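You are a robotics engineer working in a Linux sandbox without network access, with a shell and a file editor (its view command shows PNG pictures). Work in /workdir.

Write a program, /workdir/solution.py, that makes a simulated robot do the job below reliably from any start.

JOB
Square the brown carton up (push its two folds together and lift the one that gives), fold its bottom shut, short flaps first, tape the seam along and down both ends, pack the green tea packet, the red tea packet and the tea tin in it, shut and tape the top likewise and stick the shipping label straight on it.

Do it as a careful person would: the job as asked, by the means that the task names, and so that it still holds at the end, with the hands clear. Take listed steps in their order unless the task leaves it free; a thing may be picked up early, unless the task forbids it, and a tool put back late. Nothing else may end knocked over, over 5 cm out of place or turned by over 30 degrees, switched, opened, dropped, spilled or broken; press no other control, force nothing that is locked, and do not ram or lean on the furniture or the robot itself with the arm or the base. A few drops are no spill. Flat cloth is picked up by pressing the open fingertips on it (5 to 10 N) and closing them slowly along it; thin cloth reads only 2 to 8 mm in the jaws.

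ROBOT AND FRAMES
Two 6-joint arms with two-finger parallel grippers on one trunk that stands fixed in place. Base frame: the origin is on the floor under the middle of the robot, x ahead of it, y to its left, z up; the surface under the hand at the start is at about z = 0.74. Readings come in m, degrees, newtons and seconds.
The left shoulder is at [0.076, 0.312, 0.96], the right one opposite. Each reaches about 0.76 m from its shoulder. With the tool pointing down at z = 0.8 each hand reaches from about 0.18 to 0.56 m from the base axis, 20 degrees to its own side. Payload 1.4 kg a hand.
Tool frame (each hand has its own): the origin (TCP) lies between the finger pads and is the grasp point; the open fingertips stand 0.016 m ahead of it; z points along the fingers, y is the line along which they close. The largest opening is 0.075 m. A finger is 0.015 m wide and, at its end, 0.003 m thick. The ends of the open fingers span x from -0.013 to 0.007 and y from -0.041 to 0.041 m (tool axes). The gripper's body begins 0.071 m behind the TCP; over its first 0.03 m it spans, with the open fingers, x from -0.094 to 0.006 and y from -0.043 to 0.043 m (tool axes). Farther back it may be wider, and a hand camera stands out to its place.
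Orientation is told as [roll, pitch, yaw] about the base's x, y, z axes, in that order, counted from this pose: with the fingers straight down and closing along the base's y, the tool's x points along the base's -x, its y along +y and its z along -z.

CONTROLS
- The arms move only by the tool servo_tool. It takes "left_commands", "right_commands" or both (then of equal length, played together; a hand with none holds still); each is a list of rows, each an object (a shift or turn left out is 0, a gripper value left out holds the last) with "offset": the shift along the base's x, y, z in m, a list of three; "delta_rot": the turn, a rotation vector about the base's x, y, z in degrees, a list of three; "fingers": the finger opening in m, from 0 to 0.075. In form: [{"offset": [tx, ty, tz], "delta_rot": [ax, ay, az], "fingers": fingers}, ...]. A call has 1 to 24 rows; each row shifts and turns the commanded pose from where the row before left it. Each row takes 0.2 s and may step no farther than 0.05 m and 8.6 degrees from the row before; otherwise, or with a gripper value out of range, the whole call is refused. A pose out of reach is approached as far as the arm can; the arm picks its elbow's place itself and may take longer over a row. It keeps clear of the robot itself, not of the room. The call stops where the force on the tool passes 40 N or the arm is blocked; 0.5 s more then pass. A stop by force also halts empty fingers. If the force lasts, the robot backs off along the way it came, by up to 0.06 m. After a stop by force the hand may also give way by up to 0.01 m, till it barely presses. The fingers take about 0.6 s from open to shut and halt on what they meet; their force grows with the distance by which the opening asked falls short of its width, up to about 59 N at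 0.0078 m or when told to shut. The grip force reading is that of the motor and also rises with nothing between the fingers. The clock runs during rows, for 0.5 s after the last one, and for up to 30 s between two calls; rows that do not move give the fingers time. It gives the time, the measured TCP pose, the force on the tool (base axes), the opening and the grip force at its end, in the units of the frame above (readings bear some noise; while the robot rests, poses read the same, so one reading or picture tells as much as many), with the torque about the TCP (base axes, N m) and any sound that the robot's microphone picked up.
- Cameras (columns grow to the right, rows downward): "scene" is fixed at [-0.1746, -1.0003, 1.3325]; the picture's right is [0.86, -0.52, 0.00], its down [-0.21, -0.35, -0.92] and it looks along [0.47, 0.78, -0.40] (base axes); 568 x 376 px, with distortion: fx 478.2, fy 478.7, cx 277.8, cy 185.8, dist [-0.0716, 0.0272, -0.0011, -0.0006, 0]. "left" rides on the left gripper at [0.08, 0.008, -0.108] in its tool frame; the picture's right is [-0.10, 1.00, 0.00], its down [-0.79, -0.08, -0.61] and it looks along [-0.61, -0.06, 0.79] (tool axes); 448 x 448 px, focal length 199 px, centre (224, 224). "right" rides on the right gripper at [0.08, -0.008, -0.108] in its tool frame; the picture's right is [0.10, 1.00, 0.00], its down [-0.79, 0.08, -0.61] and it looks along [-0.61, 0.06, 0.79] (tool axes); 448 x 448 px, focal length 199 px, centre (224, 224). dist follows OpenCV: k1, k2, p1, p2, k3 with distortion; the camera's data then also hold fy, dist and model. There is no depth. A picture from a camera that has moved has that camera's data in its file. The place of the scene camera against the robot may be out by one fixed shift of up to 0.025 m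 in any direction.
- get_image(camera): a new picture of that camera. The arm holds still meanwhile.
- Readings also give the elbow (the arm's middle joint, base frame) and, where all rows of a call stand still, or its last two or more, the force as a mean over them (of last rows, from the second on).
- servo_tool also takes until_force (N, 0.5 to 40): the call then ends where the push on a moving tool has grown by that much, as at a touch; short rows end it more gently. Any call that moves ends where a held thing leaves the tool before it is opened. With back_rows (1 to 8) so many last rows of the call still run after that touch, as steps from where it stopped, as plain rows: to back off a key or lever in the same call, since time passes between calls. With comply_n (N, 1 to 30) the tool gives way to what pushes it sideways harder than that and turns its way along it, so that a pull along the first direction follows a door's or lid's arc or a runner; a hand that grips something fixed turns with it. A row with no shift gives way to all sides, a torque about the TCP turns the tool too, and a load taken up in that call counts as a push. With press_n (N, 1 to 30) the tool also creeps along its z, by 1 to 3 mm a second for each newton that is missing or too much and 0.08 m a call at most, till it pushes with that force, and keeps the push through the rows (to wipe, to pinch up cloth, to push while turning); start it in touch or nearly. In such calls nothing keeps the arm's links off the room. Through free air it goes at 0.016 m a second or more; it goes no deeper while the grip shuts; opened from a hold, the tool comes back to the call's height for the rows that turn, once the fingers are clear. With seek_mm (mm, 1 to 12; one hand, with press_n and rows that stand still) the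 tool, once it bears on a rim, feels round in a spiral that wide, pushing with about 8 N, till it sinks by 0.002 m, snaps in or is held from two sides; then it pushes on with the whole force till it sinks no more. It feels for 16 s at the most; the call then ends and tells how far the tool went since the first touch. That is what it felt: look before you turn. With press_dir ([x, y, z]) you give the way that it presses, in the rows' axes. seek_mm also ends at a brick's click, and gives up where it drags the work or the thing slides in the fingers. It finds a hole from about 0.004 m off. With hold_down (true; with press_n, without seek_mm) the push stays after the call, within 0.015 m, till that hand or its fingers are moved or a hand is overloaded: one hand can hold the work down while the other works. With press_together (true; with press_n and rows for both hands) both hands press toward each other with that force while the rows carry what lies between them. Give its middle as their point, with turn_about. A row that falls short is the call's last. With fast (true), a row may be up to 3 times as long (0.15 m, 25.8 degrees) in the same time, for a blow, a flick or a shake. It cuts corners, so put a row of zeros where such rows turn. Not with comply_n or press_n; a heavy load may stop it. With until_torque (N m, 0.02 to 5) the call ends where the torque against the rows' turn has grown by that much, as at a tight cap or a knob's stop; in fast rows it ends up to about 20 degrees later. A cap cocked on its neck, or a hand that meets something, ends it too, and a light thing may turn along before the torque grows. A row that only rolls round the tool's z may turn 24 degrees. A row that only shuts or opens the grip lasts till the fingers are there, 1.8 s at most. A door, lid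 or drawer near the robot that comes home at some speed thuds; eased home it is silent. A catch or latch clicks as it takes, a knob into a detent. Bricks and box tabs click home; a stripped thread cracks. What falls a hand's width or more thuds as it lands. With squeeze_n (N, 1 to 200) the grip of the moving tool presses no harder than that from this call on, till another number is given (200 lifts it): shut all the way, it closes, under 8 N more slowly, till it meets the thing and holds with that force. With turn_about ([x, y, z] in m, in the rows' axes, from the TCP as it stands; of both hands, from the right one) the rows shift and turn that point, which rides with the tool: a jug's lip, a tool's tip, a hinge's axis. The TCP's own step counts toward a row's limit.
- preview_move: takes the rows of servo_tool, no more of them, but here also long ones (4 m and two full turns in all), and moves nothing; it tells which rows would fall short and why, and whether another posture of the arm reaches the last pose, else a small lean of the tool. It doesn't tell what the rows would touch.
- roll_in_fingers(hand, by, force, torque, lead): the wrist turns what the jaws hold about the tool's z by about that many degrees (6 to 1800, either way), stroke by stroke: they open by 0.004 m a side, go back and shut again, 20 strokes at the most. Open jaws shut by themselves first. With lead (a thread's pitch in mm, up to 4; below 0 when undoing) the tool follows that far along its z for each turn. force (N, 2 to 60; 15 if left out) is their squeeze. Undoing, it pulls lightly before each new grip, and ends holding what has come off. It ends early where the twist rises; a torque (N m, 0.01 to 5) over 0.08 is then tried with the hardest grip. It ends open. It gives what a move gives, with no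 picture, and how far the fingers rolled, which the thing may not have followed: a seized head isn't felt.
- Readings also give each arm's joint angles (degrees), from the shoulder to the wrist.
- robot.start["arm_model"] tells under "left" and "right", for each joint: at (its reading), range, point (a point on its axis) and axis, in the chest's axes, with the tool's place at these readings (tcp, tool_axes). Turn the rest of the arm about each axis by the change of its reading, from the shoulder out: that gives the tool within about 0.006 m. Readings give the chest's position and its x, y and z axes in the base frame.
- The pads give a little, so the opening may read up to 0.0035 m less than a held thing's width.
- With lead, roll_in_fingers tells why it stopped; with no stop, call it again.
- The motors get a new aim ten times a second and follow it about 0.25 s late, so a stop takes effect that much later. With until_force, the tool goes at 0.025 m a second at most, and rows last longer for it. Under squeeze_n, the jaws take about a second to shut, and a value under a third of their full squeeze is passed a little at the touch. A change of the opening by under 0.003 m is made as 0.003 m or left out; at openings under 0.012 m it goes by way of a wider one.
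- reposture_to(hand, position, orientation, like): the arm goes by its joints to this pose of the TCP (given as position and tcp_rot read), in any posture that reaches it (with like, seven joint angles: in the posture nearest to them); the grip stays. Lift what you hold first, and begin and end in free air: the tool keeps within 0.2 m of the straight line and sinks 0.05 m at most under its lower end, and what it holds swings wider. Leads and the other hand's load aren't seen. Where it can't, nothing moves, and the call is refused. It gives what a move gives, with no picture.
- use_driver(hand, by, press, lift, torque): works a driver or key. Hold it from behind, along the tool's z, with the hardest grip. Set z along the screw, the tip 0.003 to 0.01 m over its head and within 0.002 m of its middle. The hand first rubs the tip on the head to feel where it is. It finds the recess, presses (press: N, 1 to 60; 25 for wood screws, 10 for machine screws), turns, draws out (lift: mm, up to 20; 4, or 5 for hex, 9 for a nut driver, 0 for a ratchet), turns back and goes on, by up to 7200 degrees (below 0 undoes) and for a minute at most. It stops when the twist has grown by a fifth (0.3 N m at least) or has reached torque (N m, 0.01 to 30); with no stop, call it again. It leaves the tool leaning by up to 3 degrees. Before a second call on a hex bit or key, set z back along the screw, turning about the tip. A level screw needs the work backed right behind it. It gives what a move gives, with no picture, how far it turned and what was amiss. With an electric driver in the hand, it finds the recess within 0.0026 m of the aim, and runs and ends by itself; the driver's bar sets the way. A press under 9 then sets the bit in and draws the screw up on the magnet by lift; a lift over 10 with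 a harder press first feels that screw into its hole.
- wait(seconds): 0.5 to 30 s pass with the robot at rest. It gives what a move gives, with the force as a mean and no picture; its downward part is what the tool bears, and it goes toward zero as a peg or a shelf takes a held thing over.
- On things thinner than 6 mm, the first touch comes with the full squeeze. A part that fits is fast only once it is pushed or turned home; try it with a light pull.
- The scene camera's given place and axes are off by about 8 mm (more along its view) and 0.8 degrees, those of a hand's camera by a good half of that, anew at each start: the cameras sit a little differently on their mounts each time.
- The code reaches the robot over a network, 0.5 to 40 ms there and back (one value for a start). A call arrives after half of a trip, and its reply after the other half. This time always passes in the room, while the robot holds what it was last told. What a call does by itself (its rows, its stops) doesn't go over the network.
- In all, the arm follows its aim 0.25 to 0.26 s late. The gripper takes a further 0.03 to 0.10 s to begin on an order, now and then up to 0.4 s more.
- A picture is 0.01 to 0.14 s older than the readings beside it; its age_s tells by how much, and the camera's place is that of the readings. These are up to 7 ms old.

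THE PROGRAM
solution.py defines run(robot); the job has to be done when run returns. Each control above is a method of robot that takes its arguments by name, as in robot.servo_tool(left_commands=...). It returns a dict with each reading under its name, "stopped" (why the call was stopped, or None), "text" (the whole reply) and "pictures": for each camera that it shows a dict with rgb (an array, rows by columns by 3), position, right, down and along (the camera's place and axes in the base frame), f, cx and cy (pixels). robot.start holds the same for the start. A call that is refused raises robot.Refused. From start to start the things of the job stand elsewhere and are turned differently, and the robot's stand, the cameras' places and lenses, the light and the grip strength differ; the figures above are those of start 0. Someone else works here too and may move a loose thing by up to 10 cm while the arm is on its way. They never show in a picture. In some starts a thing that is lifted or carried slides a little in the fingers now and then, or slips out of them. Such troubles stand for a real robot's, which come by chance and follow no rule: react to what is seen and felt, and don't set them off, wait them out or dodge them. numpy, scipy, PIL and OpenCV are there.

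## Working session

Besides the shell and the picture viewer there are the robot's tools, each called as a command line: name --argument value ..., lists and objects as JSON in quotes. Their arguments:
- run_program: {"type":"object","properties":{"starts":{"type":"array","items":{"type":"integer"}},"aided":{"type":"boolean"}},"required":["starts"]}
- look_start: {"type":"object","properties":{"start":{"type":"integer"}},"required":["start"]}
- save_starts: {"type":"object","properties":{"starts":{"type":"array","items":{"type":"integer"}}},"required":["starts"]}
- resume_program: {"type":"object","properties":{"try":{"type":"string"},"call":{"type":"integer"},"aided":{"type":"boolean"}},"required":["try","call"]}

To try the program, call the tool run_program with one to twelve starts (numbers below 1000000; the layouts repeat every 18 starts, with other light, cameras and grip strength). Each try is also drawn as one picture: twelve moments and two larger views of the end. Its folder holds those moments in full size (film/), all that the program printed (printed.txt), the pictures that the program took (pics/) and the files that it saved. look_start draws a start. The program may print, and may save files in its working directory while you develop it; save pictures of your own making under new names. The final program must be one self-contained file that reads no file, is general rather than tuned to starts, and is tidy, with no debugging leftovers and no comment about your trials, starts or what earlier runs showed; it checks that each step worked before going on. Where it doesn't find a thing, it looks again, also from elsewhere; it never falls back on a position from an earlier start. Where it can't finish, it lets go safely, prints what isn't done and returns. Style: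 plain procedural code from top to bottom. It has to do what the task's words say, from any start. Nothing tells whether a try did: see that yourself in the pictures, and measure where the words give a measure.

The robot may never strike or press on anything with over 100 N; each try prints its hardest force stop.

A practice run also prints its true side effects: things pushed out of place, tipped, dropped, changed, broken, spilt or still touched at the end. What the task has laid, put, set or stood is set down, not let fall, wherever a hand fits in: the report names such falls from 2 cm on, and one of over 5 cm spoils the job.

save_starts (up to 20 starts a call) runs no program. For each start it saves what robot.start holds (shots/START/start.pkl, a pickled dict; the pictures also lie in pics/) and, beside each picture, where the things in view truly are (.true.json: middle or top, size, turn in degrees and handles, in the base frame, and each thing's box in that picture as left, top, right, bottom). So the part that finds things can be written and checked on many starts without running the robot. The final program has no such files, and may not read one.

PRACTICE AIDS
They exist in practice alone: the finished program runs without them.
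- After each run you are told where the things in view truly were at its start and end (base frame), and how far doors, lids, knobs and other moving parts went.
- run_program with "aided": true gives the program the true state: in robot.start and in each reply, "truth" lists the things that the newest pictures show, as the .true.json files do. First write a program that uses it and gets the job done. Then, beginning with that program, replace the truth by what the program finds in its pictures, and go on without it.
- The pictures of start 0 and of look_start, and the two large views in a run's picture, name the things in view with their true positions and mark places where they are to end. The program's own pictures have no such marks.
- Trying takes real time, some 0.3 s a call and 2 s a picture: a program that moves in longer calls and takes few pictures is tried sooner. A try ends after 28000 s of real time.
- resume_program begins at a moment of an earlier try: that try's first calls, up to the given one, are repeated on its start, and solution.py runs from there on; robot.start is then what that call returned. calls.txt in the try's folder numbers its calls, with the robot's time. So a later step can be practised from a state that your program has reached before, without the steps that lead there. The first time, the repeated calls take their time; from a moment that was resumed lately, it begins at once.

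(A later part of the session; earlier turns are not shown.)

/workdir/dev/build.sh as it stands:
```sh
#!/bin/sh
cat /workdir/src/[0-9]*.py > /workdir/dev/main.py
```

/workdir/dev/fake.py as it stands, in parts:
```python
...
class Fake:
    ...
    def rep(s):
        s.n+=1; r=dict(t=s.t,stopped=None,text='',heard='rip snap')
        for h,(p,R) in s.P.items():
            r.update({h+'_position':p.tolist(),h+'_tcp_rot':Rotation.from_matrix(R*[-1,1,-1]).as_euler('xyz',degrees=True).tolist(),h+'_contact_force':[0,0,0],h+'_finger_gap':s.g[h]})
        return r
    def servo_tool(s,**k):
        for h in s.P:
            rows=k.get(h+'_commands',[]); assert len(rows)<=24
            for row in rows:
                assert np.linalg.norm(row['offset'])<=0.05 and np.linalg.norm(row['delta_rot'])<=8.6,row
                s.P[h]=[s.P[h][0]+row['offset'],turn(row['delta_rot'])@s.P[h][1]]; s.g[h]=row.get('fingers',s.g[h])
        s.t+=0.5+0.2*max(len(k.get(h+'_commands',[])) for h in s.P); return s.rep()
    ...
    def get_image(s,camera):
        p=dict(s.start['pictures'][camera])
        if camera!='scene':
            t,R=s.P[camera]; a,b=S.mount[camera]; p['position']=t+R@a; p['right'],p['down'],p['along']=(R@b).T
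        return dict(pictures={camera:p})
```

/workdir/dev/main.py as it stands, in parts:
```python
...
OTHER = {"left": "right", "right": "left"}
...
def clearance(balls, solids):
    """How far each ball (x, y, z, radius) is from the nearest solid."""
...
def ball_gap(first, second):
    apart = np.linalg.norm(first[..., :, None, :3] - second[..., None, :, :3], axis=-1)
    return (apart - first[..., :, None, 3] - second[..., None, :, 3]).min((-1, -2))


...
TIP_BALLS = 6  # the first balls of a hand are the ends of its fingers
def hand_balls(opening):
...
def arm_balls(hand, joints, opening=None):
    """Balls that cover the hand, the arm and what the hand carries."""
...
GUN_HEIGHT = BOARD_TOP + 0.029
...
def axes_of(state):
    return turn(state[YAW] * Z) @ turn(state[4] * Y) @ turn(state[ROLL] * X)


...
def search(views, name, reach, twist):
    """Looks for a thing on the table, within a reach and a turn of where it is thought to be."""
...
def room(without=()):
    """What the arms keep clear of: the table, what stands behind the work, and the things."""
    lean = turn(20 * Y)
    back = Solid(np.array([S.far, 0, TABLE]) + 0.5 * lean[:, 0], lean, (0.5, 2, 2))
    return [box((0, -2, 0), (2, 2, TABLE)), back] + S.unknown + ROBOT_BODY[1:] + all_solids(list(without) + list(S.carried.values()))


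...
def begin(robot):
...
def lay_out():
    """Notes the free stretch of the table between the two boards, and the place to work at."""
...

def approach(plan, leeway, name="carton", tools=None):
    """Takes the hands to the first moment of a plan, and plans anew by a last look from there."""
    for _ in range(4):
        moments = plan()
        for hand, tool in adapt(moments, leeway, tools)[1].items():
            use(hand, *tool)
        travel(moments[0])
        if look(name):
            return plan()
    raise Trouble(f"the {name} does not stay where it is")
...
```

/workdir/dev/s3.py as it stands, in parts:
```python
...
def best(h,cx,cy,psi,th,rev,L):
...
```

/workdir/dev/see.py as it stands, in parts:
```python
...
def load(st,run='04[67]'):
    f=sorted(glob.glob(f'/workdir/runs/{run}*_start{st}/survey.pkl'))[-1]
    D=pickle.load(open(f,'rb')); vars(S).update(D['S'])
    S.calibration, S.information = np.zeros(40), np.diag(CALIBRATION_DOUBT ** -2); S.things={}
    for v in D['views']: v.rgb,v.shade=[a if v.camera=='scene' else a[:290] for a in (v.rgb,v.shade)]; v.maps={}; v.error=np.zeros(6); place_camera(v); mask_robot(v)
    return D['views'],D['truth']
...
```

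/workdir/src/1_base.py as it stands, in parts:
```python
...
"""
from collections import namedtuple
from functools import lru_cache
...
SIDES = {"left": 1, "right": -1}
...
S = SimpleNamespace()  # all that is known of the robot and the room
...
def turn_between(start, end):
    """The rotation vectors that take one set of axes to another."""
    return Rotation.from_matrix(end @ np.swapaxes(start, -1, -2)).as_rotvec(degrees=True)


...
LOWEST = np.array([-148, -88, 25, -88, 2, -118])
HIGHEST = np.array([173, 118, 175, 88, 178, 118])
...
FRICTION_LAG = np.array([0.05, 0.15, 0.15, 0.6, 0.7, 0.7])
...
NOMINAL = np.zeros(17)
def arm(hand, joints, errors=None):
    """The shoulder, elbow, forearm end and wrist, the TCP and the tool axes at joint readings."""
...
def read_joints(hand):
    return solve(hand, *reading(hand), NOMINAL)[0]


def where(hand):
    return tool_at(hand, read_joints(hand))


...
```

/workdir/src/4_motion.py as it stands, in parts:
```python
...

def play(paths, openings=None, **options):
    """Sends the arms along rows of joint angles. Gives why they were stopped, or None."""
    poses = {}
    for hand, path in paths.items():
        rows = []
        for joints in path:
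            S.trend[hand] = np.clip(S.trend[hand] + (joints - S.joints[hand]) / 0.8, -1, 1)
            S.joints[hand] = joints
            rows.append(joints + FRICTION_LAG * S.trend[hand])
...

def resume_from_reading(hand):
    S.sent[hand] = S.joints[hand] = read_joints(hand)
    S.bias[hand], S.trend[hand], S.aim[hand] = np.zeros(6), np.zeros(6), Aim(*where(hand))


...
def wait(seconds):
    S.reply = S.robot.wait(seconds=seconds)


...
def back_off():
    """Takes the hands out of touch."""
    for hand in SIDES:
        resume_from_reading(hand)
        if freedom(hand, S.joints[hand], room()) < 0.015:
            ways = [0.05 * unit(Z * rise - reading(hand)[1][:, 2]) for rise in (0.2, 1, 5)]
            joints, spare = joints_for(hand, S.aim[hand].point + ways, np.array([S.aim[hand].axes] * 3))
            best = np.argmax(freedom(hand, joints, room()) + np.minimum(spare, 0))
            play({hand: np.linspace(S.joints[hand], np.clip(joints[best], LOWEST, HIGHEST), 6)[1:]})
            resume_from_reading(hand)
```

```bash
cd /workdir; cat dev/lib.py dev/see.py dev/mont.py; ls runs | tail -40; ls shots
```

```text
import re, numpy as np, cv2, time, json, pickle
from kin import *
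np.set_printoptions(precision=4,suppress=True,linewidth=200)
class S: pass
G=S()
def init(robot):
    G.heard=None
    G.robot=robot; G.last=robot.start; G.truth={}; G.log=open('log.txt','w',buffering=1); G.n=0; G.rec=open('rec.jsonl','w',buffering=1); G.notes=open('notes.txt','w',buffering=1)
    take(robot.start)
    G.cmd={h:pose(h) for h in ('left','right')}
    if robot.start.get('t',1)>0:
        import glob
        best=(9,None,None)
        for f in sorted(glob.glob('/workdir/runs/*/rec.jsonl')):
            for l in open(f):
                r=json.loads(l); dt=robot.start["t"]-r.get("t",-9)
                if -0.9<dt<0.9 and 'cmd' in r:
                    e=np.linalg.norm(np.subtract(r['position'],robot.start[r['h']+'_position']))+0.002*abs(dt)
                    if e<=best[0]: best=(e,f,r)
        if best[0]<0.006:
            for h in best[2]['cmd']: G.cmd[h]=(np.array(best[2]['cmd'][h][0]),np.array(best[2]['cmd'][h][1]))
        note('resumed',best[:2]); assert best[0]<0.006
def log(*a): print(*a,file=G.log)
def take(r):
    if 'left_position' in r: G.last=r
    if r.get('truth'): G.truth={}
    for t in r.get('truth') or []:
        G.truth[t['name'].replace('brown carton ','')+(str(t.get('size',[0])[0]) if 0 else '')]=t
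    return r
def pose(h): return np.array(G.last[h+'_position']),rot(G.last[h+'_tcp_rot'])
def force(h): return np.array(G.last[h+'_contact_force'])
def state(h):
    r=G.last
    return f"{h[0]} p={r[h+'_position']} r={r[h+'_tcp_rot']} F={r[h+'_contact_force']} g={r[h+'_finger_gap']}/{r[h+'_gripper_force']}"
def servo(**kw):
    r=take(G.robot.servo_tool(**kw)); G.n+=1
    m=re.search(r'heard: (.*)',r['text'])
    if m: note('  HEARD',m.group(1)[:60],[k for k in r if 'hear' in k or 'sound' in k]); G.heard=m.group(1)
    return r
def rows_for(start,pts,ns):
    rows=[];p0,R0_=start
    for (p,R,g),n in zip(pts,ns):
        d=(p-p0)/n; w=Rot.from_matrix(R@R0_.T).as_rotvec(degrees=True)/n
        for k in range(n):
            row=dict(offset=d.tolist(),delta_rot=w.tolist())
            if g is not None: row['fingers']=float(g)
            rows.append(row)
        p0,R0_=p,R
    return rows
def move(left=None,right=None,v=0.035,w=8,tag='',**kw):
    """each hand: list of (p,R,g) waypoints (None keeps)"""
    P={h:x if isinstance(x,list) else [x] for h,x in (('left',left),('right',right)) if x is not None}
    m=max(len(x) for x in P.values()); ns=[1]*m
    for h in P:
        cur=G.cmd[h]; out=[]
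        for i in range(m):
            x=P[h][min(i,len(P[h])-1)]
            p=cur[0] if x[0] is None else np.array(x[0],float); R=cur[1] if len(x)<2 or x[1] is None else x[1]
            g=x[2] if len(x)>2 else None
            a=np.degrees(Rot.from_matrix(R@cur[1].T).magnitude())
            ns[i]=max(ns[i],int(np.ceil(max(np.linalg.norm(p-cur[0])/v,a/w)-1e-6)))
            if margin(h,p,R)<0: note('  !! out of range',h,p,rpy_of(R),ik(h,p,R)); raise RuntimeError('range')
            out.append((p,R,g)); cur=(p,R)
        P[h]=out
    rows={h:rows_for(G.cmd[h],P[h],ns) for h in P}
    N=sum(ns)
    for i in range(0,N,24):
        r=servo(**{h+'_commands':rows[h][i:i+24] for h in P},**kw)
        if r['stopped']: break
    for h in P:
        G.cmd[h]=P[h][-1][:2] if not r['stopped'] else pose(h)
    if r['stopped'] and 'held thing' in r['stopped']:
        note('  (stop)',r['stopped'][:80])
        k=i+int(re.search(r'row (\d+)',r['stopped']).group(1)); j=min(int(np.searchsorted(np.cumsum(ns),k)),m-1)
        return move(**{h:P[h][j:] for h in P},v=v,w=w,tag=tag,**kw)
    if r['stopped'] and 'until_force' not in kw: note('  STOP',r['stopped'][:120])
    for h in P:
        G.rec.write(json.dumps(dict(t=r['t'],cmd={k:[x.tolist() for x in G.cmd[k]] for k in G.cmd},n=G.n,h=h,tag=tag,cp=list(G.cmd[h][0]),cr=list(Rot.from_matrix(G.cmd[h][1]).as_rotvec()),stopped=r['stopped'],**{k:r[h+'_'+k] for k in ('position','tcp_rot','contact_force','wrist_torque','joint angles','finger_gap')}))+'\n')
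        log(f"[{G.n}] {tag} t={r['t']} cmd={P[h][-1][0]}",state(h),(r['stopped'] or '')[:90],extra(r) if h==list(P)[-1] else '')
    return r
def extra(r):
    return ' | '.join(l[:150] for l in r['text'].split('\n') if not l.startswith(('t:','left_','right_','chest','left joints','right joints','stops so far','stopped in')))+' '+carton()
def pic(cam):
    r=take(G.robot.get_image(camera=cam)); G.n+=1
    log(f'[{G.n}] pic',cam)
    return r['pictures'][cam]
def carton():
    T=G.truth
    return ' '.join(f"{''.join(w[0] for w in k.split())}={T[k]['now']:.1f}" for k in sorted(T) if 'now' in T[k] and abs(T[k]['now'])>0.7 and k not in ('back wall','right wall'))+' C='+str([T.get('brown carton',{}).get(k) for k in ('centre','yaw','tilt')])

def tip(p,R,g=None): return (np.array(p,float)-R[:,2]*0.016,R,g)
def tippos(h):
    p,R=pose(h); return p+R[:,2]*0.016
def rel(h,d=(0,0,0),g=None): return (G.cmd[h][0]+np.array(d,float),G.cmd[h][1],g)
def touch(h,d,f=6,tag='touch'):
    p0,R=G.cmd[h]; d=np.array(d,float)
    r=move(**{h:(p0+d,R)},until_force=f,v=0.005,tag=tag)
    if r['stopped']:
        u=unit(d); G.cmd[h]=(p0+u*((pose(h)[0]-p0)@u),R)
    return r

def err(h,p,R):
    pm,Rm=pose(h)
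    return np.asarray(p)-pm,Rot.from_matrix(R@Rm.T).as_rotvec(degrees=True)
def corr(h,p,R,push=(0,0,0),k=0.9,free=None):
    e,w=err(h,p,R)
    if free is not None: e=e-free*(e@free)
    return (G.cmd[h][0]+k*e+np.asarray(push),rv(k*w)@G.cmd[h][1])
def note(*a): print(f'[{G.n}]',*a,file=G.notes)
def brief(h): return f"{h[0]} tip={tippos(h).round(4)} r={np.round(G.last[h+'_tcp_rot']).astype(int)} F={np.round(force(h)).astype(int)}"
def both(tag=''): note(tag,brief('left'),brief('right'),carton())
KQ=np.array([300,330,200,20,13,9.])
def loaded(h,p,R,F,at=0.016):
    """command that makes the tip at (p,R) push with F"""
    q=ik(h,p,R); J=fk(h,q)[2]; F=np.asarray(F,float)
    dq=J.T@np.r_[F,np.cross(R[:,2]*at,F)]/KQ
    return fk(h,q+np.degrees(dq))[:2]
def settle(**T):
    move(**{h:corr(h,*t[:2]) for h,t in T.items()})
def look(h,P,d,x=None,dist=0.16):
    """tool pose whose camera sees P in its free view, looking along d"""
    R=frame(d,x=x); return (np.asarray(P,float)-R@np.array([0.045,0,dist-0.108]),R)
TH=22
TG=rv([0,-TH,0])@rot([0,0,180])     # tool axes in gun frame
ROLLER=np.array([0.189,-0.049,0.004])
def gunR(psi,al):
    t=rv([0,0,psi])@[1,0,0]; Z=np.array([0,0,1.]); a=np.radians(al)
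    x=-t*np.cos(a)-Z*np.sin(a); y=-t*np.sin(a)+Z*np.cos(a)
    return np.column_stack([x,y,np.cross(x,y)])
def gun(P,psi,al):
    Rg=gunR(psi,al); return (np.array(P,float)-Rg@ROLLER,Rg@TG)
def rollerpos():
    p,R=pose('right'); return p+R@TG.T@ROLLER
def gunstate():
    Rg=pose('right')[1]@TG.T; T=G.truth.get('red tape gun',{})
    return f"roller={rollerpos().round(4)} al={np.degrees(np.arctan2(-Rg[2,0],Rg[2,1])):.1f} lean={np.degrees(np.arcsin(Rg[2,2])):.1f} F={force('right')} T={T.get('centre')},{T.get('tilt')}"

def jpath(h,*T,start=None):
    """waypoints along straight lines in joint space"""
    q0=ik(h,*(start or G.cmd[h])); out=[]
    for t in T:
        q1=ik(h,np.array(t[0],float),t[1]); n=max(1,int(np.ceil(np.abs(q1-q0).max()/7)))
        out+=[fk(h,q0+(q1-q0)*(k+1)/n)[:2]+((t[2],) if len(t)>2 else ()) for k in range(n)]
        q0=q1
    return out
def loadedat(h,p,R,F,P):
    q=ik(h,p,R); J=fk(h,q)[2]; F=np.asarray(F,float)
    dq=J.T@np.r_[F,np.cross(P-p,F)]/KQ
    return fk(h,q+np.degrees(dq))[:2]
def gunF(P,psi,al,F=(0,0,0),lean=0):
    Rg=rv(lean*(rv([0,0,psi])@[1,0,0]))@gunR(psi,al); P=np.array(P,float)
    return loadedat('right',P-Rg@ROLLER,Rg@TG,F,P)
X,Y,Z=np.eye(3)
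def body_points(th):
    """carton frame (a=left, n=front->back, up); origin at the front wall's inner face centre"""
    t=np.radians(th); d=0.15*np.array([-np.cos(t),np.sin(t),0]); A=np.array([.105,0,0]); B=-A; U=np.array([0,0,1.])
    mids=dict(front=0*A,right=B+d/2,back=d,left=A+d/2); out={}
    nrm=dict(front=-Y,back=Y,right=np.array([-np.sin(t),-np.cos(t),0]),left=np.array([np.sin(t),np.cos(t),0]))
    for k,m in mids.items():
        out[(k+' wall' if k!='front' else 'brown carton','centre')]=m+0.0017*nrm[k]
        hz=0.0505 if k in('front','back') else 0.047
        out[(k+' top flap','pivot')]=m+0.0017*nrm[k]+hz*U; out[(k+' bottom flap','pivot')]=m+0.0017*nrm[k]-hz*U
    out[('right wall','pivot')]=B; out[('back wall','pivot')]=B+d; out[('left wall','pivot')]=A+d
    return out
def true_box():
    """centre, axes (a,n,up), wall angle"""
    T=G.truth
    th=T['left wall']['now'] if 'left wall' in T else T['right wall']['now'] if 'right wall' in T else 180-T['back wall']['now']
    M=body_points(th); ks=[k for k in M if k[0] in T]
    P=np.array([M[k] for k in ks]); Q=np.array([T[k[0]][k[1]] for k in ks])
    R=Rot.align_vectors(Q-Q.mean(0),P-P.mean(0))[0].as_matrix(); o=Q.mean(0)-R@P.mean(0)
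    return o+R@(M[('back wall','centre')]-[0,0.0017,0])/2,R,th
def boxnote(tag=''):
    try:
        c,R,th=true_box(); note(tag,'box',c.round(3),'yaw %.0f'%np.degrees(np.arctan2(-R[0,0],R[1,0])),'up',R[:,2].round(2) if abs(R[2,2])<0.9995 else '',' '.join(f"{''.join(w[0] for w in k.split())}={t['now']:.0f}" for k,t in sorted(G.truth.items()) if 'flap' in k and abs(t['now'])>0.7),'th',th)
    except Exception as e: note(tag,'box?',e)
def hands(tag=''): note(tag,brief('left'),brief('right'))
def pause(s): take(G.robot.wait(seconds=s)); G.n+=1
def push(h,P,R,F,g=None):
    p,Rc=loaded(h,np.array(P,float)-0.016*R[:,2],R,F); return (p,Rc,g)
import sys,glob,json,pickle,time,numpy as np,cv2; sys.path.insert(0,'/workdir/dev')
import main as M
from main import *
np.set_printoptions(precision=4,suppress=True,linewidth=220)
def load(st,run='04[67]'):
    f=sorted(glob.glob(f'/workdir/runs/{run}*_start{st}/survey.pkl'))[-1]
    D=pickle.load(open(f,'rb')); vars(S).update(D['S'])
    S.calibration, S.information = np.zeros(40), np.diag(CALIBRATION_DOUBT ** -2); S.things={}
    for v in D['views']: v.rgb,v.shade=[a if v.camera=='scene' else a[:290] for a in (v.rgb,v.shade)]; v.maps={}; v.error=np.zeros(6); place_camera(v); mask_robot(v)
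    return D['views'],D['truth']
def truth_things(T):
    c=lambda k:np.array(T[k]['centre']); out={}
    tin=c('tea tin'); lab=c('shipping label'); u=unit((lab-tin)*[1,1,0]); yaw=heading(u); l=np.cross(Z,u)
    st=lambda p,z,y:np.array([p[0],p[1],z,0,0,y])
    out['tea tin']=st(tin,.748,0); out['green tea packet']=st(tin+.081*l,.748,yaw); out['red tea packet']=st(tin-.081*l,.748,yaw)
    out['feeder']=st(lab,.748,yaw); out['tea board']=st(tin+.1*u,.74,yaw)
    if 'red tape gun' in T:
        g=T['red tape gun']; out['tape gun']=st(g['handles'][0],.748,g['yaw'])
    a=unit(c('left wall')-c('back wall')); ya=heading(a); m=(c('left wall')+c('back wall'))/2-0.015*a
    out['carton']=np.r_[m[:2],.746,90,0,ya,2,np.zeros(8)]
    return out
def draw(v,k=2,crop=None,names=None):
    im=cv2.resize(v.rgb[...,::-1],None,fx=k,fy=k,interpolation=cv2.INTER_CUBIC).copy(); sol=all_solids()
    for n in names or S.things:
        P,_=outline(solids_of(n)); P=P[in_sight(v,P,sol)]
        for u in project(v,P): cv2.circle(im,(int((u[0]+.5)*k),int((u[1]+.5)*k)),1,(255,255,0) if n!='carton' else (255,0,0),-1)
    if crop is not None:
        P,r=crop; u=(project(v,P)+.5)*k; R=r*v.lens['f']/np.linalg.norm(P-v.eye)*k
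        im=cv2.warpAffine(im,np.array([[200/R,0,200-u[0]*200/R],[0,200/R,200-u[1]*200/R]]),(400,400),flags=cv2.INTER_AREA)
    elif v.camera!='scene': im=im[:290*k]
    return im
def sheet(ims,cols,f='/workdir/pics/a.png',sc=1):
    H=max(i.shape[0] for i in ims);W=max(i.shape[1] for i in ims); rows=(len(ims)+cols-1)//cols
    Mm=np.zeros((rows*H,cols*W,3),np.uint8)
    for k,i in enumerate(ims): Mm[k//cols*H:k//cols*H+i.shape[0],k%cols*W:k%cols*W+i.shape[1]]=i
    cv2.imwrite(f,cv2.resize(Mm,None,fx=sc,fy=sc,interpolation=cv2.INTER_AREA))
import sys,cv2,glob,numpy as np,os
# mont.py run pattern [cols] [scale] [x0 y0 x1 y1] ; pattern may be comma list of indexes
run=sorted(glob.glob(f'/workdir/runs/{sys.argv[1]}*'))[-1]
fs=[]
for pat in sys.argv[2].split(','):
    fs+=sorted(glob.glob(f'{run}/{pat}' if '/' in pat or pat.endswith('g') else f'{run}/pics/{pat}*.png'))
cols=int(sys.argv[3]) if len(sys.argv)>3 else 3
sc=float(sys.argv[4]) if len(sys.argv)>4 else 1
ims=[]
for f in fs:
    im=cv2.imread(f)
    if len(sys.argv)>5:
        x0,y0,x1,y1=map(int,sys.argv[5:9]); im=im[y0:y1,x0:x1]
    im=cv2.resize(im,None,fx=sc,fy=sc,interpolation=cv2.INTER_CUBIC if sc>1 else cv2.INTER_AREA)
    cv2.putText(im,os.path.basename(f)[:-4],(3,14),0,0.5,(0,255,255),1)
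    ims.append(im)
H=max(i.shape[0] for i in ims);W=max(i.shape[1] for i in ims)
rows=(len(ims)+cols-1)//cols
M=np.zeros((rows*H,cols*W,3),np.uint8)
for k,i in enumerate(ims): M[k//cols*H:k//cols*H+i.shape[0],k%cols*W:k%cols*W+i.shape[1]]=i
cv2.imwrite('/workdir/pics/a.png',M); print(len(ims),M.shape)
024_start0
025_start0
026_start0
027_start0
028_start0
029_start0
030_start0
031_start0
032_start0
033_start0
034_start0
035_start0
036_start0
037_start0
038_start0
039_start0
040_start0
041_start0
042_start0
043_start0
044_start0
045_start0
045_start4
045_start7
046_start0
046_start4
046_start7
046_start9
047_start1
047_start10
047_start11
047_start12
047_start13
047_start14
047_start15
047_start2
047_start3
047_start5
047_start6
047_start8
0
1
10
11
12
13
14
15
16
17
2
3
4
5
6
7
8
9
```

```bash
cd /workdir; grep -h -E "\(stop\)|STOP" runs/0*/notes.txt | sed 's/^\[[0-9]*\] *//' | sed 's/[0-9]\+/N/g' | sort | uniq -c | sort -rn | head; grep -h -B2 -A1 "(stop)" runs/0*/notes.txt | head -20; head -5 runs/044_start0/calls.txt; tail -3 runs/044_start0/calls.txt; grep -h "held thing" runs/*/log.txt | head -2 | cut -c1-600
```

```text
1 0.0 s get_image
2 2.8 s servo_tool
3 3.5 s servo_tool
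4 4.2 s servo_tool
5 5.8 s servo_tool
242 427.3 s get_image
243 429.0 s servo_tool
244 429.0 s get_image
[14]  t=60.5 cmd=[0.3958 0.1457 0.9084] l p=[0.4191, 0.0414, 0.8261] r=[-34.6, -8.0, 15.0] F=[-0.4, 0.2, -1.2] g=0.0/39.4 stopped in row 5 (right hand): the held thing left the tool; the commanded pose is now the  lw=92.6 C=[[0.431, -0.128, 0.742], -89.0, 0]
[10]  t=59.5 cmd=[ 0.4255 -0.0044  0.9784] l p=[0.425, -0.0506, 0.8341] r=[-33.8, -7.4, 14.7] F=[-0.1, -0.3, 0.9] g=0.0/39.4 stopped in row 4 (right hand): the held thing left the tool; the commanded pose is now the  lw=91.5 C=[[0.433, -0.169, 0.742], -89.0, 0]
```

```bash
cd /workdir; grep -rh "the commanded pose is now" runs/*/*.txt | grep -o "stopped in row.*" | cut -c1-260 | sed 's/[0-9]\+/N/g' | sort | uniq -c | sort -rn | head; ls runs/044_start0; cat runs/044_start0/notes.txt | tail -30 | cut -c1-250
```

```text
      2 stopped in row N (right hand): the held thing left the tool; the commanded pose is now the  lw=N.N C=[[N.N, -N.N, N.N], -N.N, N]
      1 stopped in row N (right hand): the force on the tool passed its limit at N N (the readings are from after the stop); the commanded pose is now the measured one stops so far: N, the hardest at N N | stopped in row N (right hand): the force on the tool passed 
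      1 stopped in row N (right hand): the arm was blocked; the commanded pose is now the measured  lw=N.N C=[[N.N, -N.N, N.N], -N.N, N]
      1 stopped in row N (right hand): the arm was blocked; the commanded pose is now the measured 
calls.txt
film
film.png
log.txt
notes.txt
pics
printed.txt
rec.jsonl
solution.py
[0] resumed (np.float64(9.999999999998899e-05), '/workdir/runs/043_start0/rec.jsonl')
[7] press tip 0.038 0.033 0.015 [ 2.4 -0.4  0.5] r -0.023 0.033 0.001 [ 0.7 -0.7 14.5] label 0.001 0.037 0.006 -138.0 0 [0.919, 0.936]
[9] press tip 0.038 0.033 0.016 [-1.1  3.4  2.4] r -0.019 0.036 0.002 [ 2.1 -6.3 14.4] label 0.000 0.038 0.006 -138.0 0 [0.919, 0.936]
[12] open tip 0.038 0.033 0.016 [ 0.5 -1.1 -1.7] r -0.019 0.037 0.002 [ 1.6 -4.5 11.9] label 0.003 0.040 0.003 -138.0 0 [0.919, 0.93]
[13] out tip 0.051 0.032 0.017 [ 2.2 -3.8 -2.1] r -0.019 0.037 0.002 [ 1.1 -4.9 10.7] label 0.003 0.040 0.001 -138.0 0 [0.919, 0.925]
[14] out tip 0.064 0.032 0.015 [ 2.7 -3.1 -2.1] r -0.019 0.038 0.002 [ 0.8 -4.2 10.8] label 0.003 0.040 -0.001 -138.0 0 [0.919, 0.921]
[15] out tip 0.076 0.032 0.017 [ 2.6 -3.3 -1.1] r -0.019 0.038 0.002 [ 2.  -3.9 11.4] label 0.003 0.040 -0.001 -138.0 0 [0.919, 0.921]
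[16] out tip 0.088 0.030 0.019 [ 2.5 -4.1 -1.1] r -0.019 0.038 0.002 [ 1.8 -4.1 11.6] label 0.003 0.040 -0.001 -138.0 0 [0.919, 0.921]
[18] up tip 0.135 0.030 0.086 [ 2.6 -2.   0.7] r -0.019 0.038 0.002 [ 1.7 -3.7 11.2] label 0.003 0.040 -0.001 -138.0 0 [0.919, 0.921]
[20] wipe tip 0.136 0.030 0.084 [ 1.4 -2.3  0.5] r 0.032 0.045 0.004 [ 5.  -1.7  8.4] label 0.055 0.048 -0.001 -136.0 0 [0.919, 0.921]
[22] off tip 0.136 0.030 0.084 [ 2.3 -2.1  0.3] r 0.040 0.042 0.049 [-0.2  0.  -1.7] label 0.055 0.045 -0.001 -136.0 0 [0.919, 0.921]
[23]  box [ 0.402 -0.121  0.866] yaw 44 up  bbf=90 btf=1 fbf=90 lbf=90 rbf=90 th 88.4
```

```bash
cd /workdir; python - <<'EOF'
import re
p='src/4_motion.py'; s=open(p).read()
a=s.index('def play('); b=s.index('def resume_from_reading')
new='''def send(paths, openings, options):
    """Makes one call out of the first rows of joint angles. Gives how many of them it got through."""
    paths = {hand: np.vstack([S.sent[hand], path[:24]]) for hand, path in paths.items()}
    parts, commands = 1, {}
    for hand, path in paths.items():
        _, tcp, axes = arm(hand, path, NOMINAL)
        length = np.maximum(np.linalg.norm(np.diff(tcp, axis=0), axis=1) / 0.045, np.linalg.norm(turn_between(axes[:-1], axes[1:]), axis=1) / 8)
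        parts = np.maximum(parts, np.ceil(length).astype(int))
    times = np.concatenate([k + np.linspace(0, 1, count + 1)[1:] for k, count in enumerate(parts)])[:24]
    for hand, path in paths.items():
        rows = np.array([np.interp(np.r_[0, times], np.arange(len(path)), column) for column in path.T]).T
        _, tcp, axes = arm(hand, rows, NOMINAL)
        commands[hand + "_commands"] = [{"offset": shift.tolist(), "delta_rot": twist.tolist()}
                                        for shift, twist in zip(np.diff(tcp, axis=0), turn_between(axes[:-1], axes[1:]))]
        for row, time in zip(commands[hand + "_commands"], times):
            opening = openings[hand][int(np.ceil(time)) - 1]
            if opening is not None:
                row["fingers"] = S.opening[hand] = float(opening)
        S.sent[hand] = rows[-1]
    S.reply = S.robot.servo_tool(**commands, **options)
    S.heard += str(S.reply.get("heard") or "")
    if S.reply["stopped"]:
        S.sent.update({hand: read_joints(hand) for hand in paths})
        row = re.search(r"row (\\d+)", S.reply["stopped"])
        times = np.r_[0, times][:int(row[1]) if row else 1]
    return int(times[-1])


def play(paths, openings, **options):
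    """Sends the arms along rows of joint angles. Gives why they were stopped, or None."""
    rows = {hand: [] for hand in paths}
    for hand, path in paths.items():
        for joints in path:
            S.trend[hand] = np.clip(S.trend[hand] + (joints - S.joints[hand]) / 0.8, -1, 1)
            S.joints[hand] = joints
            rows[hand].append(joints + FRICTION_LAG * S.trend[hand])
    done, stopped = 0, None
    while done < len(path) and not stopped:
        done += send({hand: rows[hand][done:] for hand in paths}, {hand: openings[hand][done:] for hand in paths}, options)
        stopped = S.reply["stopped"]
        if stopped and "held thing" in stopped and not S.carried:
            stopped = None  # the fingers only came off the carton
    if stopped:
        for hand in paths:
            resume_from_reading(hand)
    for hand, name in S.carried.items():
        point, axes = where(hand)
        S.things[name] = np.r_[point, Rotation.from_matrix(axes).as_euler("xyz", degrees=True)]
    return stopped


'''
s=s[:a]+new+s[b:]
s=s.replace("play({hand: np.linspace(S.joints[hand], np.clip(joints[best], LOWEST, HIGHEST), 6)[1:]})","play({hand: np.linspace(S.joints[hand], np.clip(joints[best], LOWEST, HIGHEST), 6)[1:]}, {hand: [None] * 5})")
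open(p,'w').write(s)
p='src/1_base.py'; s=open(p).read()
s=s.replace('from collections import namedtuple','import re\nfrom collections import namedtuple')
open(p,'w').write(s)
EOF
cat > src/9_run.py <<'EOF'
# ---------------------------------------------------------------- the job

STEPS = [("find the things", survey),
         ("square the carton up", square_up),
         ]


def do(name, step):
    """Tries a step up to three times. Tells whether it worked."""
    for S.attempt in range(3):
        try:
            step()
            return True
        except (Trouble, S.robot.Refused) as trouble:
            print(f"Could not {name}: {trouble}.")
            back_off()
    return False


def run(robot):
    begin(robot)
    for k, (name, step) in enumerate(STEPS):
        if not do(name, step):
            print("Not done:", "; ".join(name for name, _ in STEPS[k:]))
            break
EOF
cat > dev/spy.py <<'EOF'
"""dev wrapper: logs calls and truth"""
import sys,pickle,time,json,glob,os,traceback,numpy as np; sys.path.insert(0,'/workdir/dev')
import main as M
from main import *
np.set_printoptions(precision=4,suppress=True,linewidth=220)
def body_points(th):
    t=np.radians(th); d=0.15*np.array([-np.cos(t),np.sin(t),0]); A=np.array([.105,0,0]); B=-A; U=np.array([0,0,1.])
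    mids=dict(front=0*A,right=B+d/2,back=d,left=A+d/2); out={}
    nrm=dict(front=-Y,back=Y,right=np.array([-np.sin(t),-np.cos(t),0]),left=np.array([np.sin(t),np.cos(t),0]))
    for k,m in mids.items():
        out[(k+' wall' if k!='front' else 'brown carton','centre')]=m+0.0017*nrm[k]
        hz=0.0505 if k in('front','back') else 0.047
        out[(k+' top flap','pivot')]=m+0.0017*nrm[k]+hz*U; out[(k+' bottom flap','pivot')]=m+0.0017*nrm[k]-hz*U
    out[('right wall','pivot')]=B; out[('back wall','pivot')]=B+d; out[('left wall','pivot')]=A+d
    return out
def true_carton(T):
    try:
        th=T['left wall']['now'] if 'left wall' in T else T['right wall']['now'] if 'right wall' in T else 180-T['back wall']['now']
        B=body_points(th); ks=[k for k in B if k[0] in T]
        P=np.array([B[k] for k in ks]); Q=np.array([T[k[0]][k[1]] for k in ks])
        R=Rotation.align_vectors(Q-Q.mean(0),P-P.mean(0))[0].as_matrix(); o=Q.mean(0)-R@P.mean(0)
        c=o+R@(B[('back wall','centre')]-[0,0.0017,0])/2
        fl=[T.get(f'{w} {e} flap',{}).get('now',np.nan) for e in ('bottom','top') for w in ('front','back','left','right')]
        return np.r_[c,Rotation.from_matrix(R).as_euler('xyz',degrees=True),th,fl]
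    except Exception as e: return None
def fmt(s):
    if s is None: return '?'
    o='(%.0f %.0f %.0f) r%.0f p%.0f y%.1f'%(*(np.array(s[:3])*1000),s[3]%360 if s[3]%360<350 else s[3]%360-360,s[4],s[5])
    if len(s)>6: o+=' w%.1f ['%s[6]+' '.join('%.0f'%x for x in s[7:11])+'|'+' '.join('%.0f'%x for x in s[11:])+']'
    return o
NAMES={'tape gun':'red tape gun','label':'shipping label','feeder':'shipping label'}
class Spy:
    def __init__(s,robot):
        s.r=robot; s.start=robot.start; s.Refused=robot.Refused; s.truth={}; s.all={}; s.n=0; s.t=robot.start.get('t',0)
        s.f=open('notes.txt','w',buffering=1); s.g=open('log.txt','w',buffering=1); s.take(robot.start)
    def take(s,r):
        if r.get('truth'):
            s.truth={t['name'].replace('brown carton ',''):t for t in r['truth']}; s.all.update(s.truth)
        if 't' in r: s.t=r['t']
        return r
    def note(s,*a): print(f'[{s.n} {s.t:.0f}s]',*a,file=s.f); print(f'[{s.n} {s.t:.0f}s] ##',*a,file=s.g)
    def true(s,name):
        if name=='carton': return fmt(true_carton(s.truth))
        t=s.truth.get(NAMES.get(name,name))
        if not t: return '?'
        return '(%.0f %.0f %.0f) y%s t%s'%(*(np.array(t['centre'])*1000),t.get('yaw'),t.get('tilt'))+(' h%s'%(np.array(t['handles'][0])*1000).round() if t.get('handles') else '')
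    def __getattr__(s,k):
        def call(**kw):
            r=s.take(getattr(s.r,k)(**kw)); s.n+=1
            if r.get('stopped') and 'until_force' not in kw: s.note('  STOP',r['stopped'][:110])
            if r.get('heard'): s.note('  HEARD',str(r['heard'])[:80])
            try:
                if k!='get_image':
                    old=S.reply; S.reply=r; fr=[f.name for f in traceback.extract_stack() if f.filename.endswith('main.py')]
                    o=[]
                    for h in SIDES:
                        if h+'_commands' in kw:
                            p,R=where(h); o.append('%s e=%s/%.0f F=%s g%.0f'%(h[0],((p-S.aim[h].point)*1000).round().astype(int),np.linalg.norm(turn_between(R,S.aim[h].axes)),np.round(r[h+'_contact_force']).astype(int),r[h+'_finger_gap']*1000))
                    S.reply=old
                    print(f'[{s.n} {s.t:.0f}s]','/'.join(x for x in fr if x not in ('do','play','send','run'))[-34:],*o,s.true('carton'),*[s.true(n) for n in S.carried.values()],file=s.g)
                else: print(f'[{s.n}] pic',kw['camera'],file=s.g)
            except Exception as e: print('log?',repr(e),file=s.g)
            return r
        return call
    def save(s,k):
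        D={a:b for a,b in vars(S).items() if a not in('robot','reply')}
        pickle.dump(dict(S=D,k=k,n=s.n,all=s.all,p=np.r_[S.reply['left_position'],S.reply['right_position']]),open(f'state_{s.t:.1f}_{s.n}_{k}.pkl','wb'))
def wrap_fn(name,after):
    f=getattr(M,name)
    def g(*a,**k):
        t=time.process_time(); r=f(*a,**k); after(r,time.process_time()-t,*a,**k); return r
    setattr(M,name,g)
def instrument(spy):
    wrap_fn('measure',lambda r,dt,views,name,*a,**k: spy.note('  look',name,r,'%.2f'%S.found if hasattr(S,'found') else '',fmt(S.things[name]),'TRUE',spy.true(name),'cpu%.0f'%dt))
    wrap_fn('adapt',lambda r,dt,*a,**k: spy.note('  adapt %.1f'%r[0],'cpu%.0f'%dt) if r[0]>3 else None)
    wrap_fn('fit',lambda r,dt,views,doubts,*a,**k: setattr(S,'found',min(r[0][n] for n in doubts if doubts[n][0]>0.005)) if any(d[0]>0.005 for d in doubts.values()) else None)
def go(robot,first=None,last=99):
    spy=Spy(robot); k0=0
    if spy.t>0:
        p=np.r_[robot.start['left_position'],robot.start['right_position']]; best=(9,None,None)
        for f in sorted(glob.glob('/workdir/runs/*/state_*.pkl')):
            if abs(float(os.path.basename(f).split('_')[1])-spy.t)<3:
                D=pickle.load(open(f,'rb')); e=np.abs(D['p']-p).max()
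                if e<=best[0]: best=(e,f,D)
        assert best[0]<0.004,best[:2]
        D=best[2]; vars(S).update(D['S']); S.robot,S.reply=spy,robot.start; k0=D['k']; spy.n=D['n']; spy.all={**D['all'],**spy.all}; spy.note('resumed',best[1])
    else: begin(spy)
    instrument(spy)
    M.print=lambda *a:(spy.note('PRINT',*a),print(*a))
    for k,(name,step) in enumerate(STEPS):
        if k<(k0 if first is None else first) or k>last: continue
        spy.note('=== step',k,name)
        try: ok=do(name,step)
        except Exception: spy.note(traceback.format_exc()); raise
        if not ok: spy.note('FAILED'); break
        S.reply=spy.wait(seconds=0.5); spy.save(k+1)
    spy.get_image(camera='scene'); spy.note('end',spy.true('carton'))
EOF
cat > solution.py <<'EOF'
import sys; sys.path.insert(0,'/workdir/dev')
import spy
def run(robot): spy.go(robot)
EOF
sh dev/build.sh; cat /tmp/t17.py | head -30; ls /tmp/sv*
```

```text
import sys; sys.path.insert(0,'/workdir/dev')
from see import *
def err(n,a,b):
    d=(a-b)[[0,1,5]]; d[2]=wrap(d[2],360 if n in('feeder','tape gun') else 180)*(n!='tea tin'); return '%3.0f,%3.0f,%3.0f'%tuple(d*[1000,1000,1])
if __name__=='__main__':
  for st in map(int,sys.argv[1:]):
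    V,T=load(st); TT=truth_things(T); LOG.clear(); t=time.time(); f=survey(V)
    print(st,'%.0fs'%(time.time()-t),' | '.join(f'{n[:5]} {s:.1f} {err(n,x,TT[n]) if n in TT else x[:2]}' for n,s,x in LOG[:6]))
    print('     ',' | '.join(f'{n[:5]} {s:.2f} {err(n,S.things[n],TT[n]) if n in TT else ""}' for n,s in f.items()),'max err',max(np.abs(v.error[3:]).max() for v in V).round(1))
    for v in V: v.maps={}
    pickle.dump(dict(S=vars(S),V=V),open(f'/tmp/sv{st}.pkl','wb'))
/tmp/sv0.pkl
/tmp/sv1.pkl
/tmp/sv10.pkl
/tmp/sv11.pkl
/tmp/sv12.pkl
/tmp/sv13.pkl
/tmp/sv14.pkl
/tmp/sv15.pkl
/tmp/sv2.pkl
/tmp/sv3.pkl
/tmp/sv4.pkl
/tmp/sv5.pkl
/tmp/sv6.pkl
/tmp/sv7.pkl
/tmp/sv8.pkl
/tmp/sv9.pkl
```

```bash
cd /workdir; python - <<'EOF'
import sys; sys.path.insert(0,'/workdir/dev')
from see import *
out={}
for st in range(16):
    D=pickle.load(open(f'/tmp/sv{st}.pkl','rb')); s=D['S']
    g=s['things']['tape gun']
    out[st]={k:v for k,v in s.items() if k not in('robot','reply')}
    print(st,{k[:7]:(v[[0,1]]*1000).round().astype(int).tolist()+[int(v[5])] for k,v in s['things'].items()})
pickle.dump(out,open('/workdir/dev/layouts_old.pkl','wb'))
EOF
git log 2>/dev/null | head -3; grep -n "tape gun" dev/*.py | grep -v main.py | head; cat shots/0/pics/*scene*.true.json | python -c "
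import json,sys
for t in json.load(sys.stdin):
    if 'gun' in str(t) or 'label' in str(t) or 'tin' in str(t): print(t)" 2>&1 | cut -c1-400
```

```text
0 {'carton': [422, -215, 88], 'feeder': [542, 161, 0], 'red tea': [370, 84, -1], 'tape gu': [408, -533, 8], 'green t': [374, 246, -1], 'tea tin': [372, 165, -5], 'tea boa': [472, 163, -1], 'gun boa': [492, -508, 8]}
1 {'carton': [446, -271, 103], 'feeder': [519, 60, -1], 'red tea': [349, -19, 0], 'tape gu': [346, -610, -1], 'green t': [352, 143, 0], 'tea tin': [351, 62, -1], 'tea boa': [451, 61, 0], 'gun boa': [433, -601, -1]}
2 {'carton': [426, -163, 105], 'feeder': [522, 162, 0], 'red tea': [352, 82, 0], 'tape gu': [362, -495, -2], 'green t': [354, 244, 0], 'tea tin': [353, 163, 0], 'tea boa': [453, 163, 0], 'gun boa': [450, -488, -2]}
3 {'carton': [404, -269, 98], 'feeder': [509, 71, 0], 'red tea': [340, -12, 0], 'tape gu': [358, -616, 4], 'green t': [338, 151, 0], 'tea tin': [340, 69, 8], 'tea boa': [439, 71, 0], 'gun boa': [444, -597, 4]}
4 {'carton': [527, -356, 77], 'feeder': [646, -30, 3], 'red tea': [480, -120, 3], 'tape gu': [506, -718, 1], 'green t': [471, 42, 3], 'tea tin': [476, -39, 3], 'tea boa': [576, -33, 3], 'gun boa': [593, -704, 1]}
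5 {'carton': [506, -192, 96], 'feeder': [553, 152, 0], 'red tea': [383, 71, 0], 'tape gu': [422, -515, 3], 'green t': [383, 233, 0], 'tea tin': [383, 152, 3], 'tea boa': [483, 152, 0], 'gun boa': [508, -498, 3]}
6 {'carton': [375, -326, 81], 'feeder': [495, 14, 1], 'green t': [323, 91, 1], 'red tea': [327, -71, 1], 'tea tin': [326, 10, 2], 'tape gu': [354, -647, 0], 'tea boa': [425, 13, 1], 'gun boa': [443, -637, 0]}
7 {'carton': [393, -217, 72], 'feeder': [459, 115, 0], 'tape gu': [297, -565, 1], 'green t': [289, 196, 0], 'red tea': [289, 34, 0], 'tea tin': [289, 115, 3], 'tea boa': [389, 115, 0], 'gun boa': [383, -551, 0]}
8 {'carton': [431, -210, 83], 'feeder': [567, 154, 0], 'green t': [399, 238, 0], 'red tea': [396, 76, 0], 'tea tin': [398, 157, 0], 'tape gu': [403, -521, 2], 'tea boa': [498, 155, -1], 'gun boa': [490, -506, 1]}
9 {'carton': [508, -295, 94], 'feeder': [460, 59, 171], 'green t': [616, -45, -8], 'red tea': [640, 116, -8], 'tape gu': [458, -628, 8], 'tea tin': [628, 35, 0], 'tea boa': [529, 49, 171], 'gun boa': [542, -604, 6]}
10 {'carton': [426, -225, 73], 'feeder': [488, 96, -4], 'green t': [325, 189, -4], 'red tea': [313, 27, -4], 'tape gu': [336, -567, -4], 'tea tin': [319, 108, -9], 'tea boa': [418, 101, -4], 'gun boa': [424, -563, -4]}
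11 {'carton': [508, -214, 95], 'feeder': [588, 116, 2], 'red tea': [422, 28, 2], 'tape gu': [459, -557, -2], 'green t': [416, 191, 2], 'tea tin': [419, 109, 5], 'tea boa': [519, 113, 2], 'gun boa': [546, -549, -2]}
12 {'carton': [448, -278, 96], 'feeder': [488, 75, 3], 'red tea': [324, -17, 3], 'tea tin': [318, 63, 0], 'tape gu': [367, -605, 0], 'green t': [313, 145, 3], 'tea boa': [418, 71, 3], 'gun boa': [454, -593, 0]}
13 {'carton': [379, -270, 89], 'feeder': [471, 65, 0], 'green t': [302, 147, 0], 'red tea': [301, -16, 0], 'tea tin': [302, 65, 0], 'tape gu': [311, -616, 0], 'tea boa': [401, 65, 0], 'gun boa': [398, -605, 0]}
14 {'carton': [532, -217, 93], 'feeder': [607, 97, -1], 'red tea': [435, 22, -2], 'tape gu': [447, -559, -1], 'green t': [440, 185, -2], 'tea tin': [438, 103, 4], 'tea boa': [537, 99, -1], 'gun boa': [534, -549, -3]}
15 {'carton': [430, -240, 101], 'feeder': [485, 113, 0], 'red tea': [315, 33, 0], 'tape gu': [362, -578, 6], 'green t': [316, 196, 0], 'tea tin': [316, 114, 6], 'tea boa': [415, 113, 0], 'gun boa': [447, -556, 4]}
dev/job.py:223:    move(right=(H+[0,0,0.005],R),v=0.006); note(gunstate()); move(right=(None,None,0.06)); move(right=rel('right',[0,0,0.12])); pic('scene'); note(gunstate(),G.truth.get('red tape gun',{}).get('yaw'))
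dev/lib.py:135:    Rg=pose('right')[1]@TG.T; T=G.truth.get('red tape gun',{})
dev/see.py:17:    if 'red tape gun' in T:
dev/see.py:18:        g=T['red tape gun']; out['tape gun']=st(g['handles'][0],.748,g['yaw'])
dev/spy.py:31:NAMES={'tape gun':'red tape gun','label':'shipping label','feeder':'shipping label'}
```

```bash
cd /workdir; cat > dev/dry.py <<'EOF'
"""dry run: dry.py first last layouts..."""
import sys,time,copy,traceback; sys.path.insert(0,'/workdir/dev')
from fake import *
L=pickle.load(open('/workdir/dev/layouts_old.pkl','rb'))
OUT=[]; VERB=[0]
def setup(st):
    vars(S).clear(); r=Fake(st); begin(r); D=copy.deepcopy(L[st])
    for k in('things','calibration','information'): setattr(S,k,D[k])
    g=S.things['tape gun']; g[:3]+=axes_of(g)@[0.228,-0.036,0]; g[2]=GUN_HEIGHT; lay_out(); S.attempt=0
    for h in SIDES:
        q=np.array([SIDES[h]*15,-25,105,60,90,0.]); r.P[h]=list(arm(h,q,NOMINAL)[1:])
    S.reply=r.rep()
    for h in SIDES: resume_from_reading(h)
    return r
def who(): return '/'.join(f.name for f in traceback.extract_stack() if f.filename.endswith('main.py') and f.name not in('play','move','approach','follow','travel','do'))
M.look=lambda *a,**k:True
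_adapt=M.adapt
def adapt2(*a,**k):
    r=_adapt(*a,**k)
    if who().split('/')[-1]!='adapt' and (r[0]>3 or VERB[0]): OUT.append('%s:c%.0f'%(who().split('/')[-1],r[0]))
    return r
M.adapt=adapt2
_play=M.play
def play2(paths,openings,**o):
    for h,p in paths.items():
        p=np.array(p); b=arm_balls(h,p); sp=np.minimum(p-LOWEST,HIGHEST-p).min()
        n=len(hand_balls(0))
        gap=clearance(np.concatenate([b[:,TIP_BALLS:n],b[:,-11:]],1),room(['carton'])).min()
        ob=arm_balls(OTHER[h],np.array(paths.get(OTHER[h],[read_joints(OTHER[h])])))
        g2=ball_gap(b,ob).min()
        if sp<1 or gap<0.002 or g2<0.002: OUT.append('%s:%s[sp%.0f room%.0f arm%.0f]'%(who().split('/')[-1],h[0],sp,gap*1000,g2*1000))
    return _play(paths,openings,**o)
M.play=play2
def dry(st,fn):
    r=setup(st); OUT.clear(); t=time.time()
    try: fn()
    except Trouble as e: OUT.append('TROUBLE %s @%s'%(e,'/'.join(f'{f.name}:{f.lineno}' for f in traceback.extract_tb(e.__traceback__)[1:])))
    print(st,'spot',(S.spot[:2]*1000).round(),'%.0fs sim %.0fs'%(time.time()-t,r.t),' '.join(OUT),flush=True)
EOF
cat > /tmp/d1.py <<'EOF'
import sys; sys.path.insert(0,'/workdir/dev')
from dry import *
for st in map(int,sys.argv[1:]): dry(st,square_up)
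EOF
(python /tmp/d1.py 0 1 2 3 4 5 6 7 > /tmp/o1 2>&1 &  python /tmp/d1.py 8 9 10 11 12 13 14 15 > /tmp/o2 2>&1; wait); cat /tmp/o1 /tmp/o2
```

```text
0 spot [ 420. -160.] 1s sim 21s open_up:l[sp69 room-10 arm340] open_up:l[sp68 room-7 arm318] open_up:l[sp68 room1 arm280] TROUBLE the fingertip slipped over the fold @square_up:1231/open_up:1154
1 spot [ 420. -232.] 0s sim 20s open_up:l[sp57 room-9 arm294] open_up:l[sp58 room-7 arm299] TROUBLE the fingertip slipped over the fold @square_up:1231/open_up:1154
2 spot [ 420. -160.] 1s sim 22s open_up:l[sp59 room1 arm344] TROUBLE the fingertip slipped over the fold @square_up:1231/open_up:1154
3 spot [ 420. -221.] 0s sim 19s open_up:l[sp61 room-6 arm301] open_up:l[sp61 room-5 arm306] TROUBLE the fingertip slipped over the fold @square_up:1231/open_up:1154
4 spot [ 480. -332.] 1s sim 24s open_up:l[sp14 room-12 arm261] open_up:l[sp14 room-10 arm268] TROUBLE the fingertip slipped over the fold @square_up:1231/open_up:1154
5 spot [ 420. -160.] 1s sim 23s open_up:c13 open_up:l[sp54 room-12 arm340] open_up:l[sp56 room-11 arm317] open_up:l[sp57 room-4 arm279] TROUBLE the fingertip slipped over the fold @square_up:1231/open_up:1154
6 spot [ 420. -281.] 1s sim 21s open_up:l[sp59 room-1 arm289] open_up:l[sp60 room0 arm296] TROUBLE the fingertip slipped over the fold @square_up:1231/open_up:1154
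7 spot [ 370. -176.] 0s sim 22s open_up:l[sp60 room1 arm307] TROUBLE the fingertip slipped over the fold @square_up:1231/open_up:1154
8 spot [ 420. -160.] 1s sim 21s open_up:l[sp69 room-9 arm342] open_up:l[sp69 room-7 arm321] open_up:l[sp69 room1 arm283] TROUBLE the fingertip slipped over the fold @square_up:1231/open_up:1154
9 spot [ 425. -264.] 1s sim 21s open_up:l[sp64 room-8 arm321] open_up:l[sp65 room-5 arm321] TROUBLE the fingertip slipped over the fold @square_up:1231/open_up:1154
10 spot [ 412. -201.] 1s sim 22s open_up:l[sp70 room-2 arm342] open_up:l[sp70 room-0 arm325] TROUBLE the fingertip slipped over the fold @square_up:1231/open_up:1154
11 spot [ 424. -183.] 1s sim 22s open_up:l[sp59 room-11 arm335] open_up:l[sp60 room-9 arm316] open_up:l[sp60 room-2 arm275] TROUBLE the fingertip slipped over the fold @square_up:1231/open_up:1154
12 spot [ 420. -230.] 0s sim 19s open_up:l[sp57 room-5 arm299] open_up:l[sp58 room-4 arm306] TROUBLE the fingertip slipped over the fold @square_up:1231/open_up:1154
13 spot [ 382. -226.] 0s sim 20s open_up:l[sp58 room-8 arm284] open_up:l[sp59 room-7 arm292] TROUBLE the fingertip slipped over the fold @square_up:1231/open_up:1154
14 spot [ 439. -196.] 1s sim 23s open_up:c9 open_up:l[sp61 room-15 arm324] open_up:l[sp61 room-12 arm314] open_up:l[sp60 room-6 arm273] TROUBLE the fingertip slipped over the fold @square_up:1231/open_up:1154
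15 spot [ 420. -178.] 1s sim 21s open_up:l[sp68 room-4 arm338] open_up:l[sp68 room-2 arm323] TROUBLE the fingertip slipped over the fold @square_up:1231/open_up:1154
```

```bash
cd /workdir; sed -i 's/^M.look=lambda.*/M.look=lambda *a,**k:True\nM.loaded=lambda h,j,f:j/' dev/dry.py; (python /tmp/d1.py 0 1 2 3 4 5 6 7 > /tmp/o1 2>&1 &  python /tmp/d1.py 8 9 10 11 12 13 14 15 > /tmp/o2 2>&1; wait); cat /tmp/o1 /tmp/o2
```

```text
0 spot [ 420. -160.] 1s sim 125s crease:l[sp64 room1 arm315]
1 spot [ 420. -232.] 0s sim 124s crease:l[sp57 room2 arm306]
2 spot [ 420. -160.] 1s sim 126s crease:l[sp58 room-2 arm319]
3 spot [ 420. -221.] 1s sim 123s 
4 spot [ 480. -332.] 1s sim 33s TROUBLE the right hand cannot reach @square_up:1231/open_up:1165/move:716
5 spot [ 420. -160.] 1s sim 127s open_up:c13 open_up:l[sp54 room2 arm339] open_up:l[sp56 room2 arm325] open_up:l[sp56 room2 arm323] open_up:l[sp56 room2 arm322] open_up:l[sp56 room2 arm320] open_up:l[sp56 room2 arm318] open_up:l[sp56 room2 arm190] open_up:l[sp56 room2 arm198] open_up:l[sp56 room2 arm325] crease:l[sp53 room1 arm314]
6 spot [ 420. -281.] 1s sim 125s 
7 spot [ 370. -176.] 0s sim 124s 
8 spot [ 420. -160.] 1s sim 124s crease:l[sp68 room-0 arm336]
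9 spot [ 425. -264.] 1s sim 126s crease:l[sp53 room-1 arm303]
10 spot [ 412. -201.] 1s sim 125s 
11 spot [ 424. -183.] 1s sim 125s crease:l[sp59 room1 arm346]
12 spot [ 420. -230.] 1s sim 123s crease:l[sp57 room1 arm310]
13 spot [ 382. -226.] 0s sim 124s 
14 spot [ 439. -196.] 1s sim 126s open_up:c9 crease:l[sp57 room0 arm324]
15 spot [ 420. -178.] 1s sim 123s crease:l[sp69 room-1 arm353]
```

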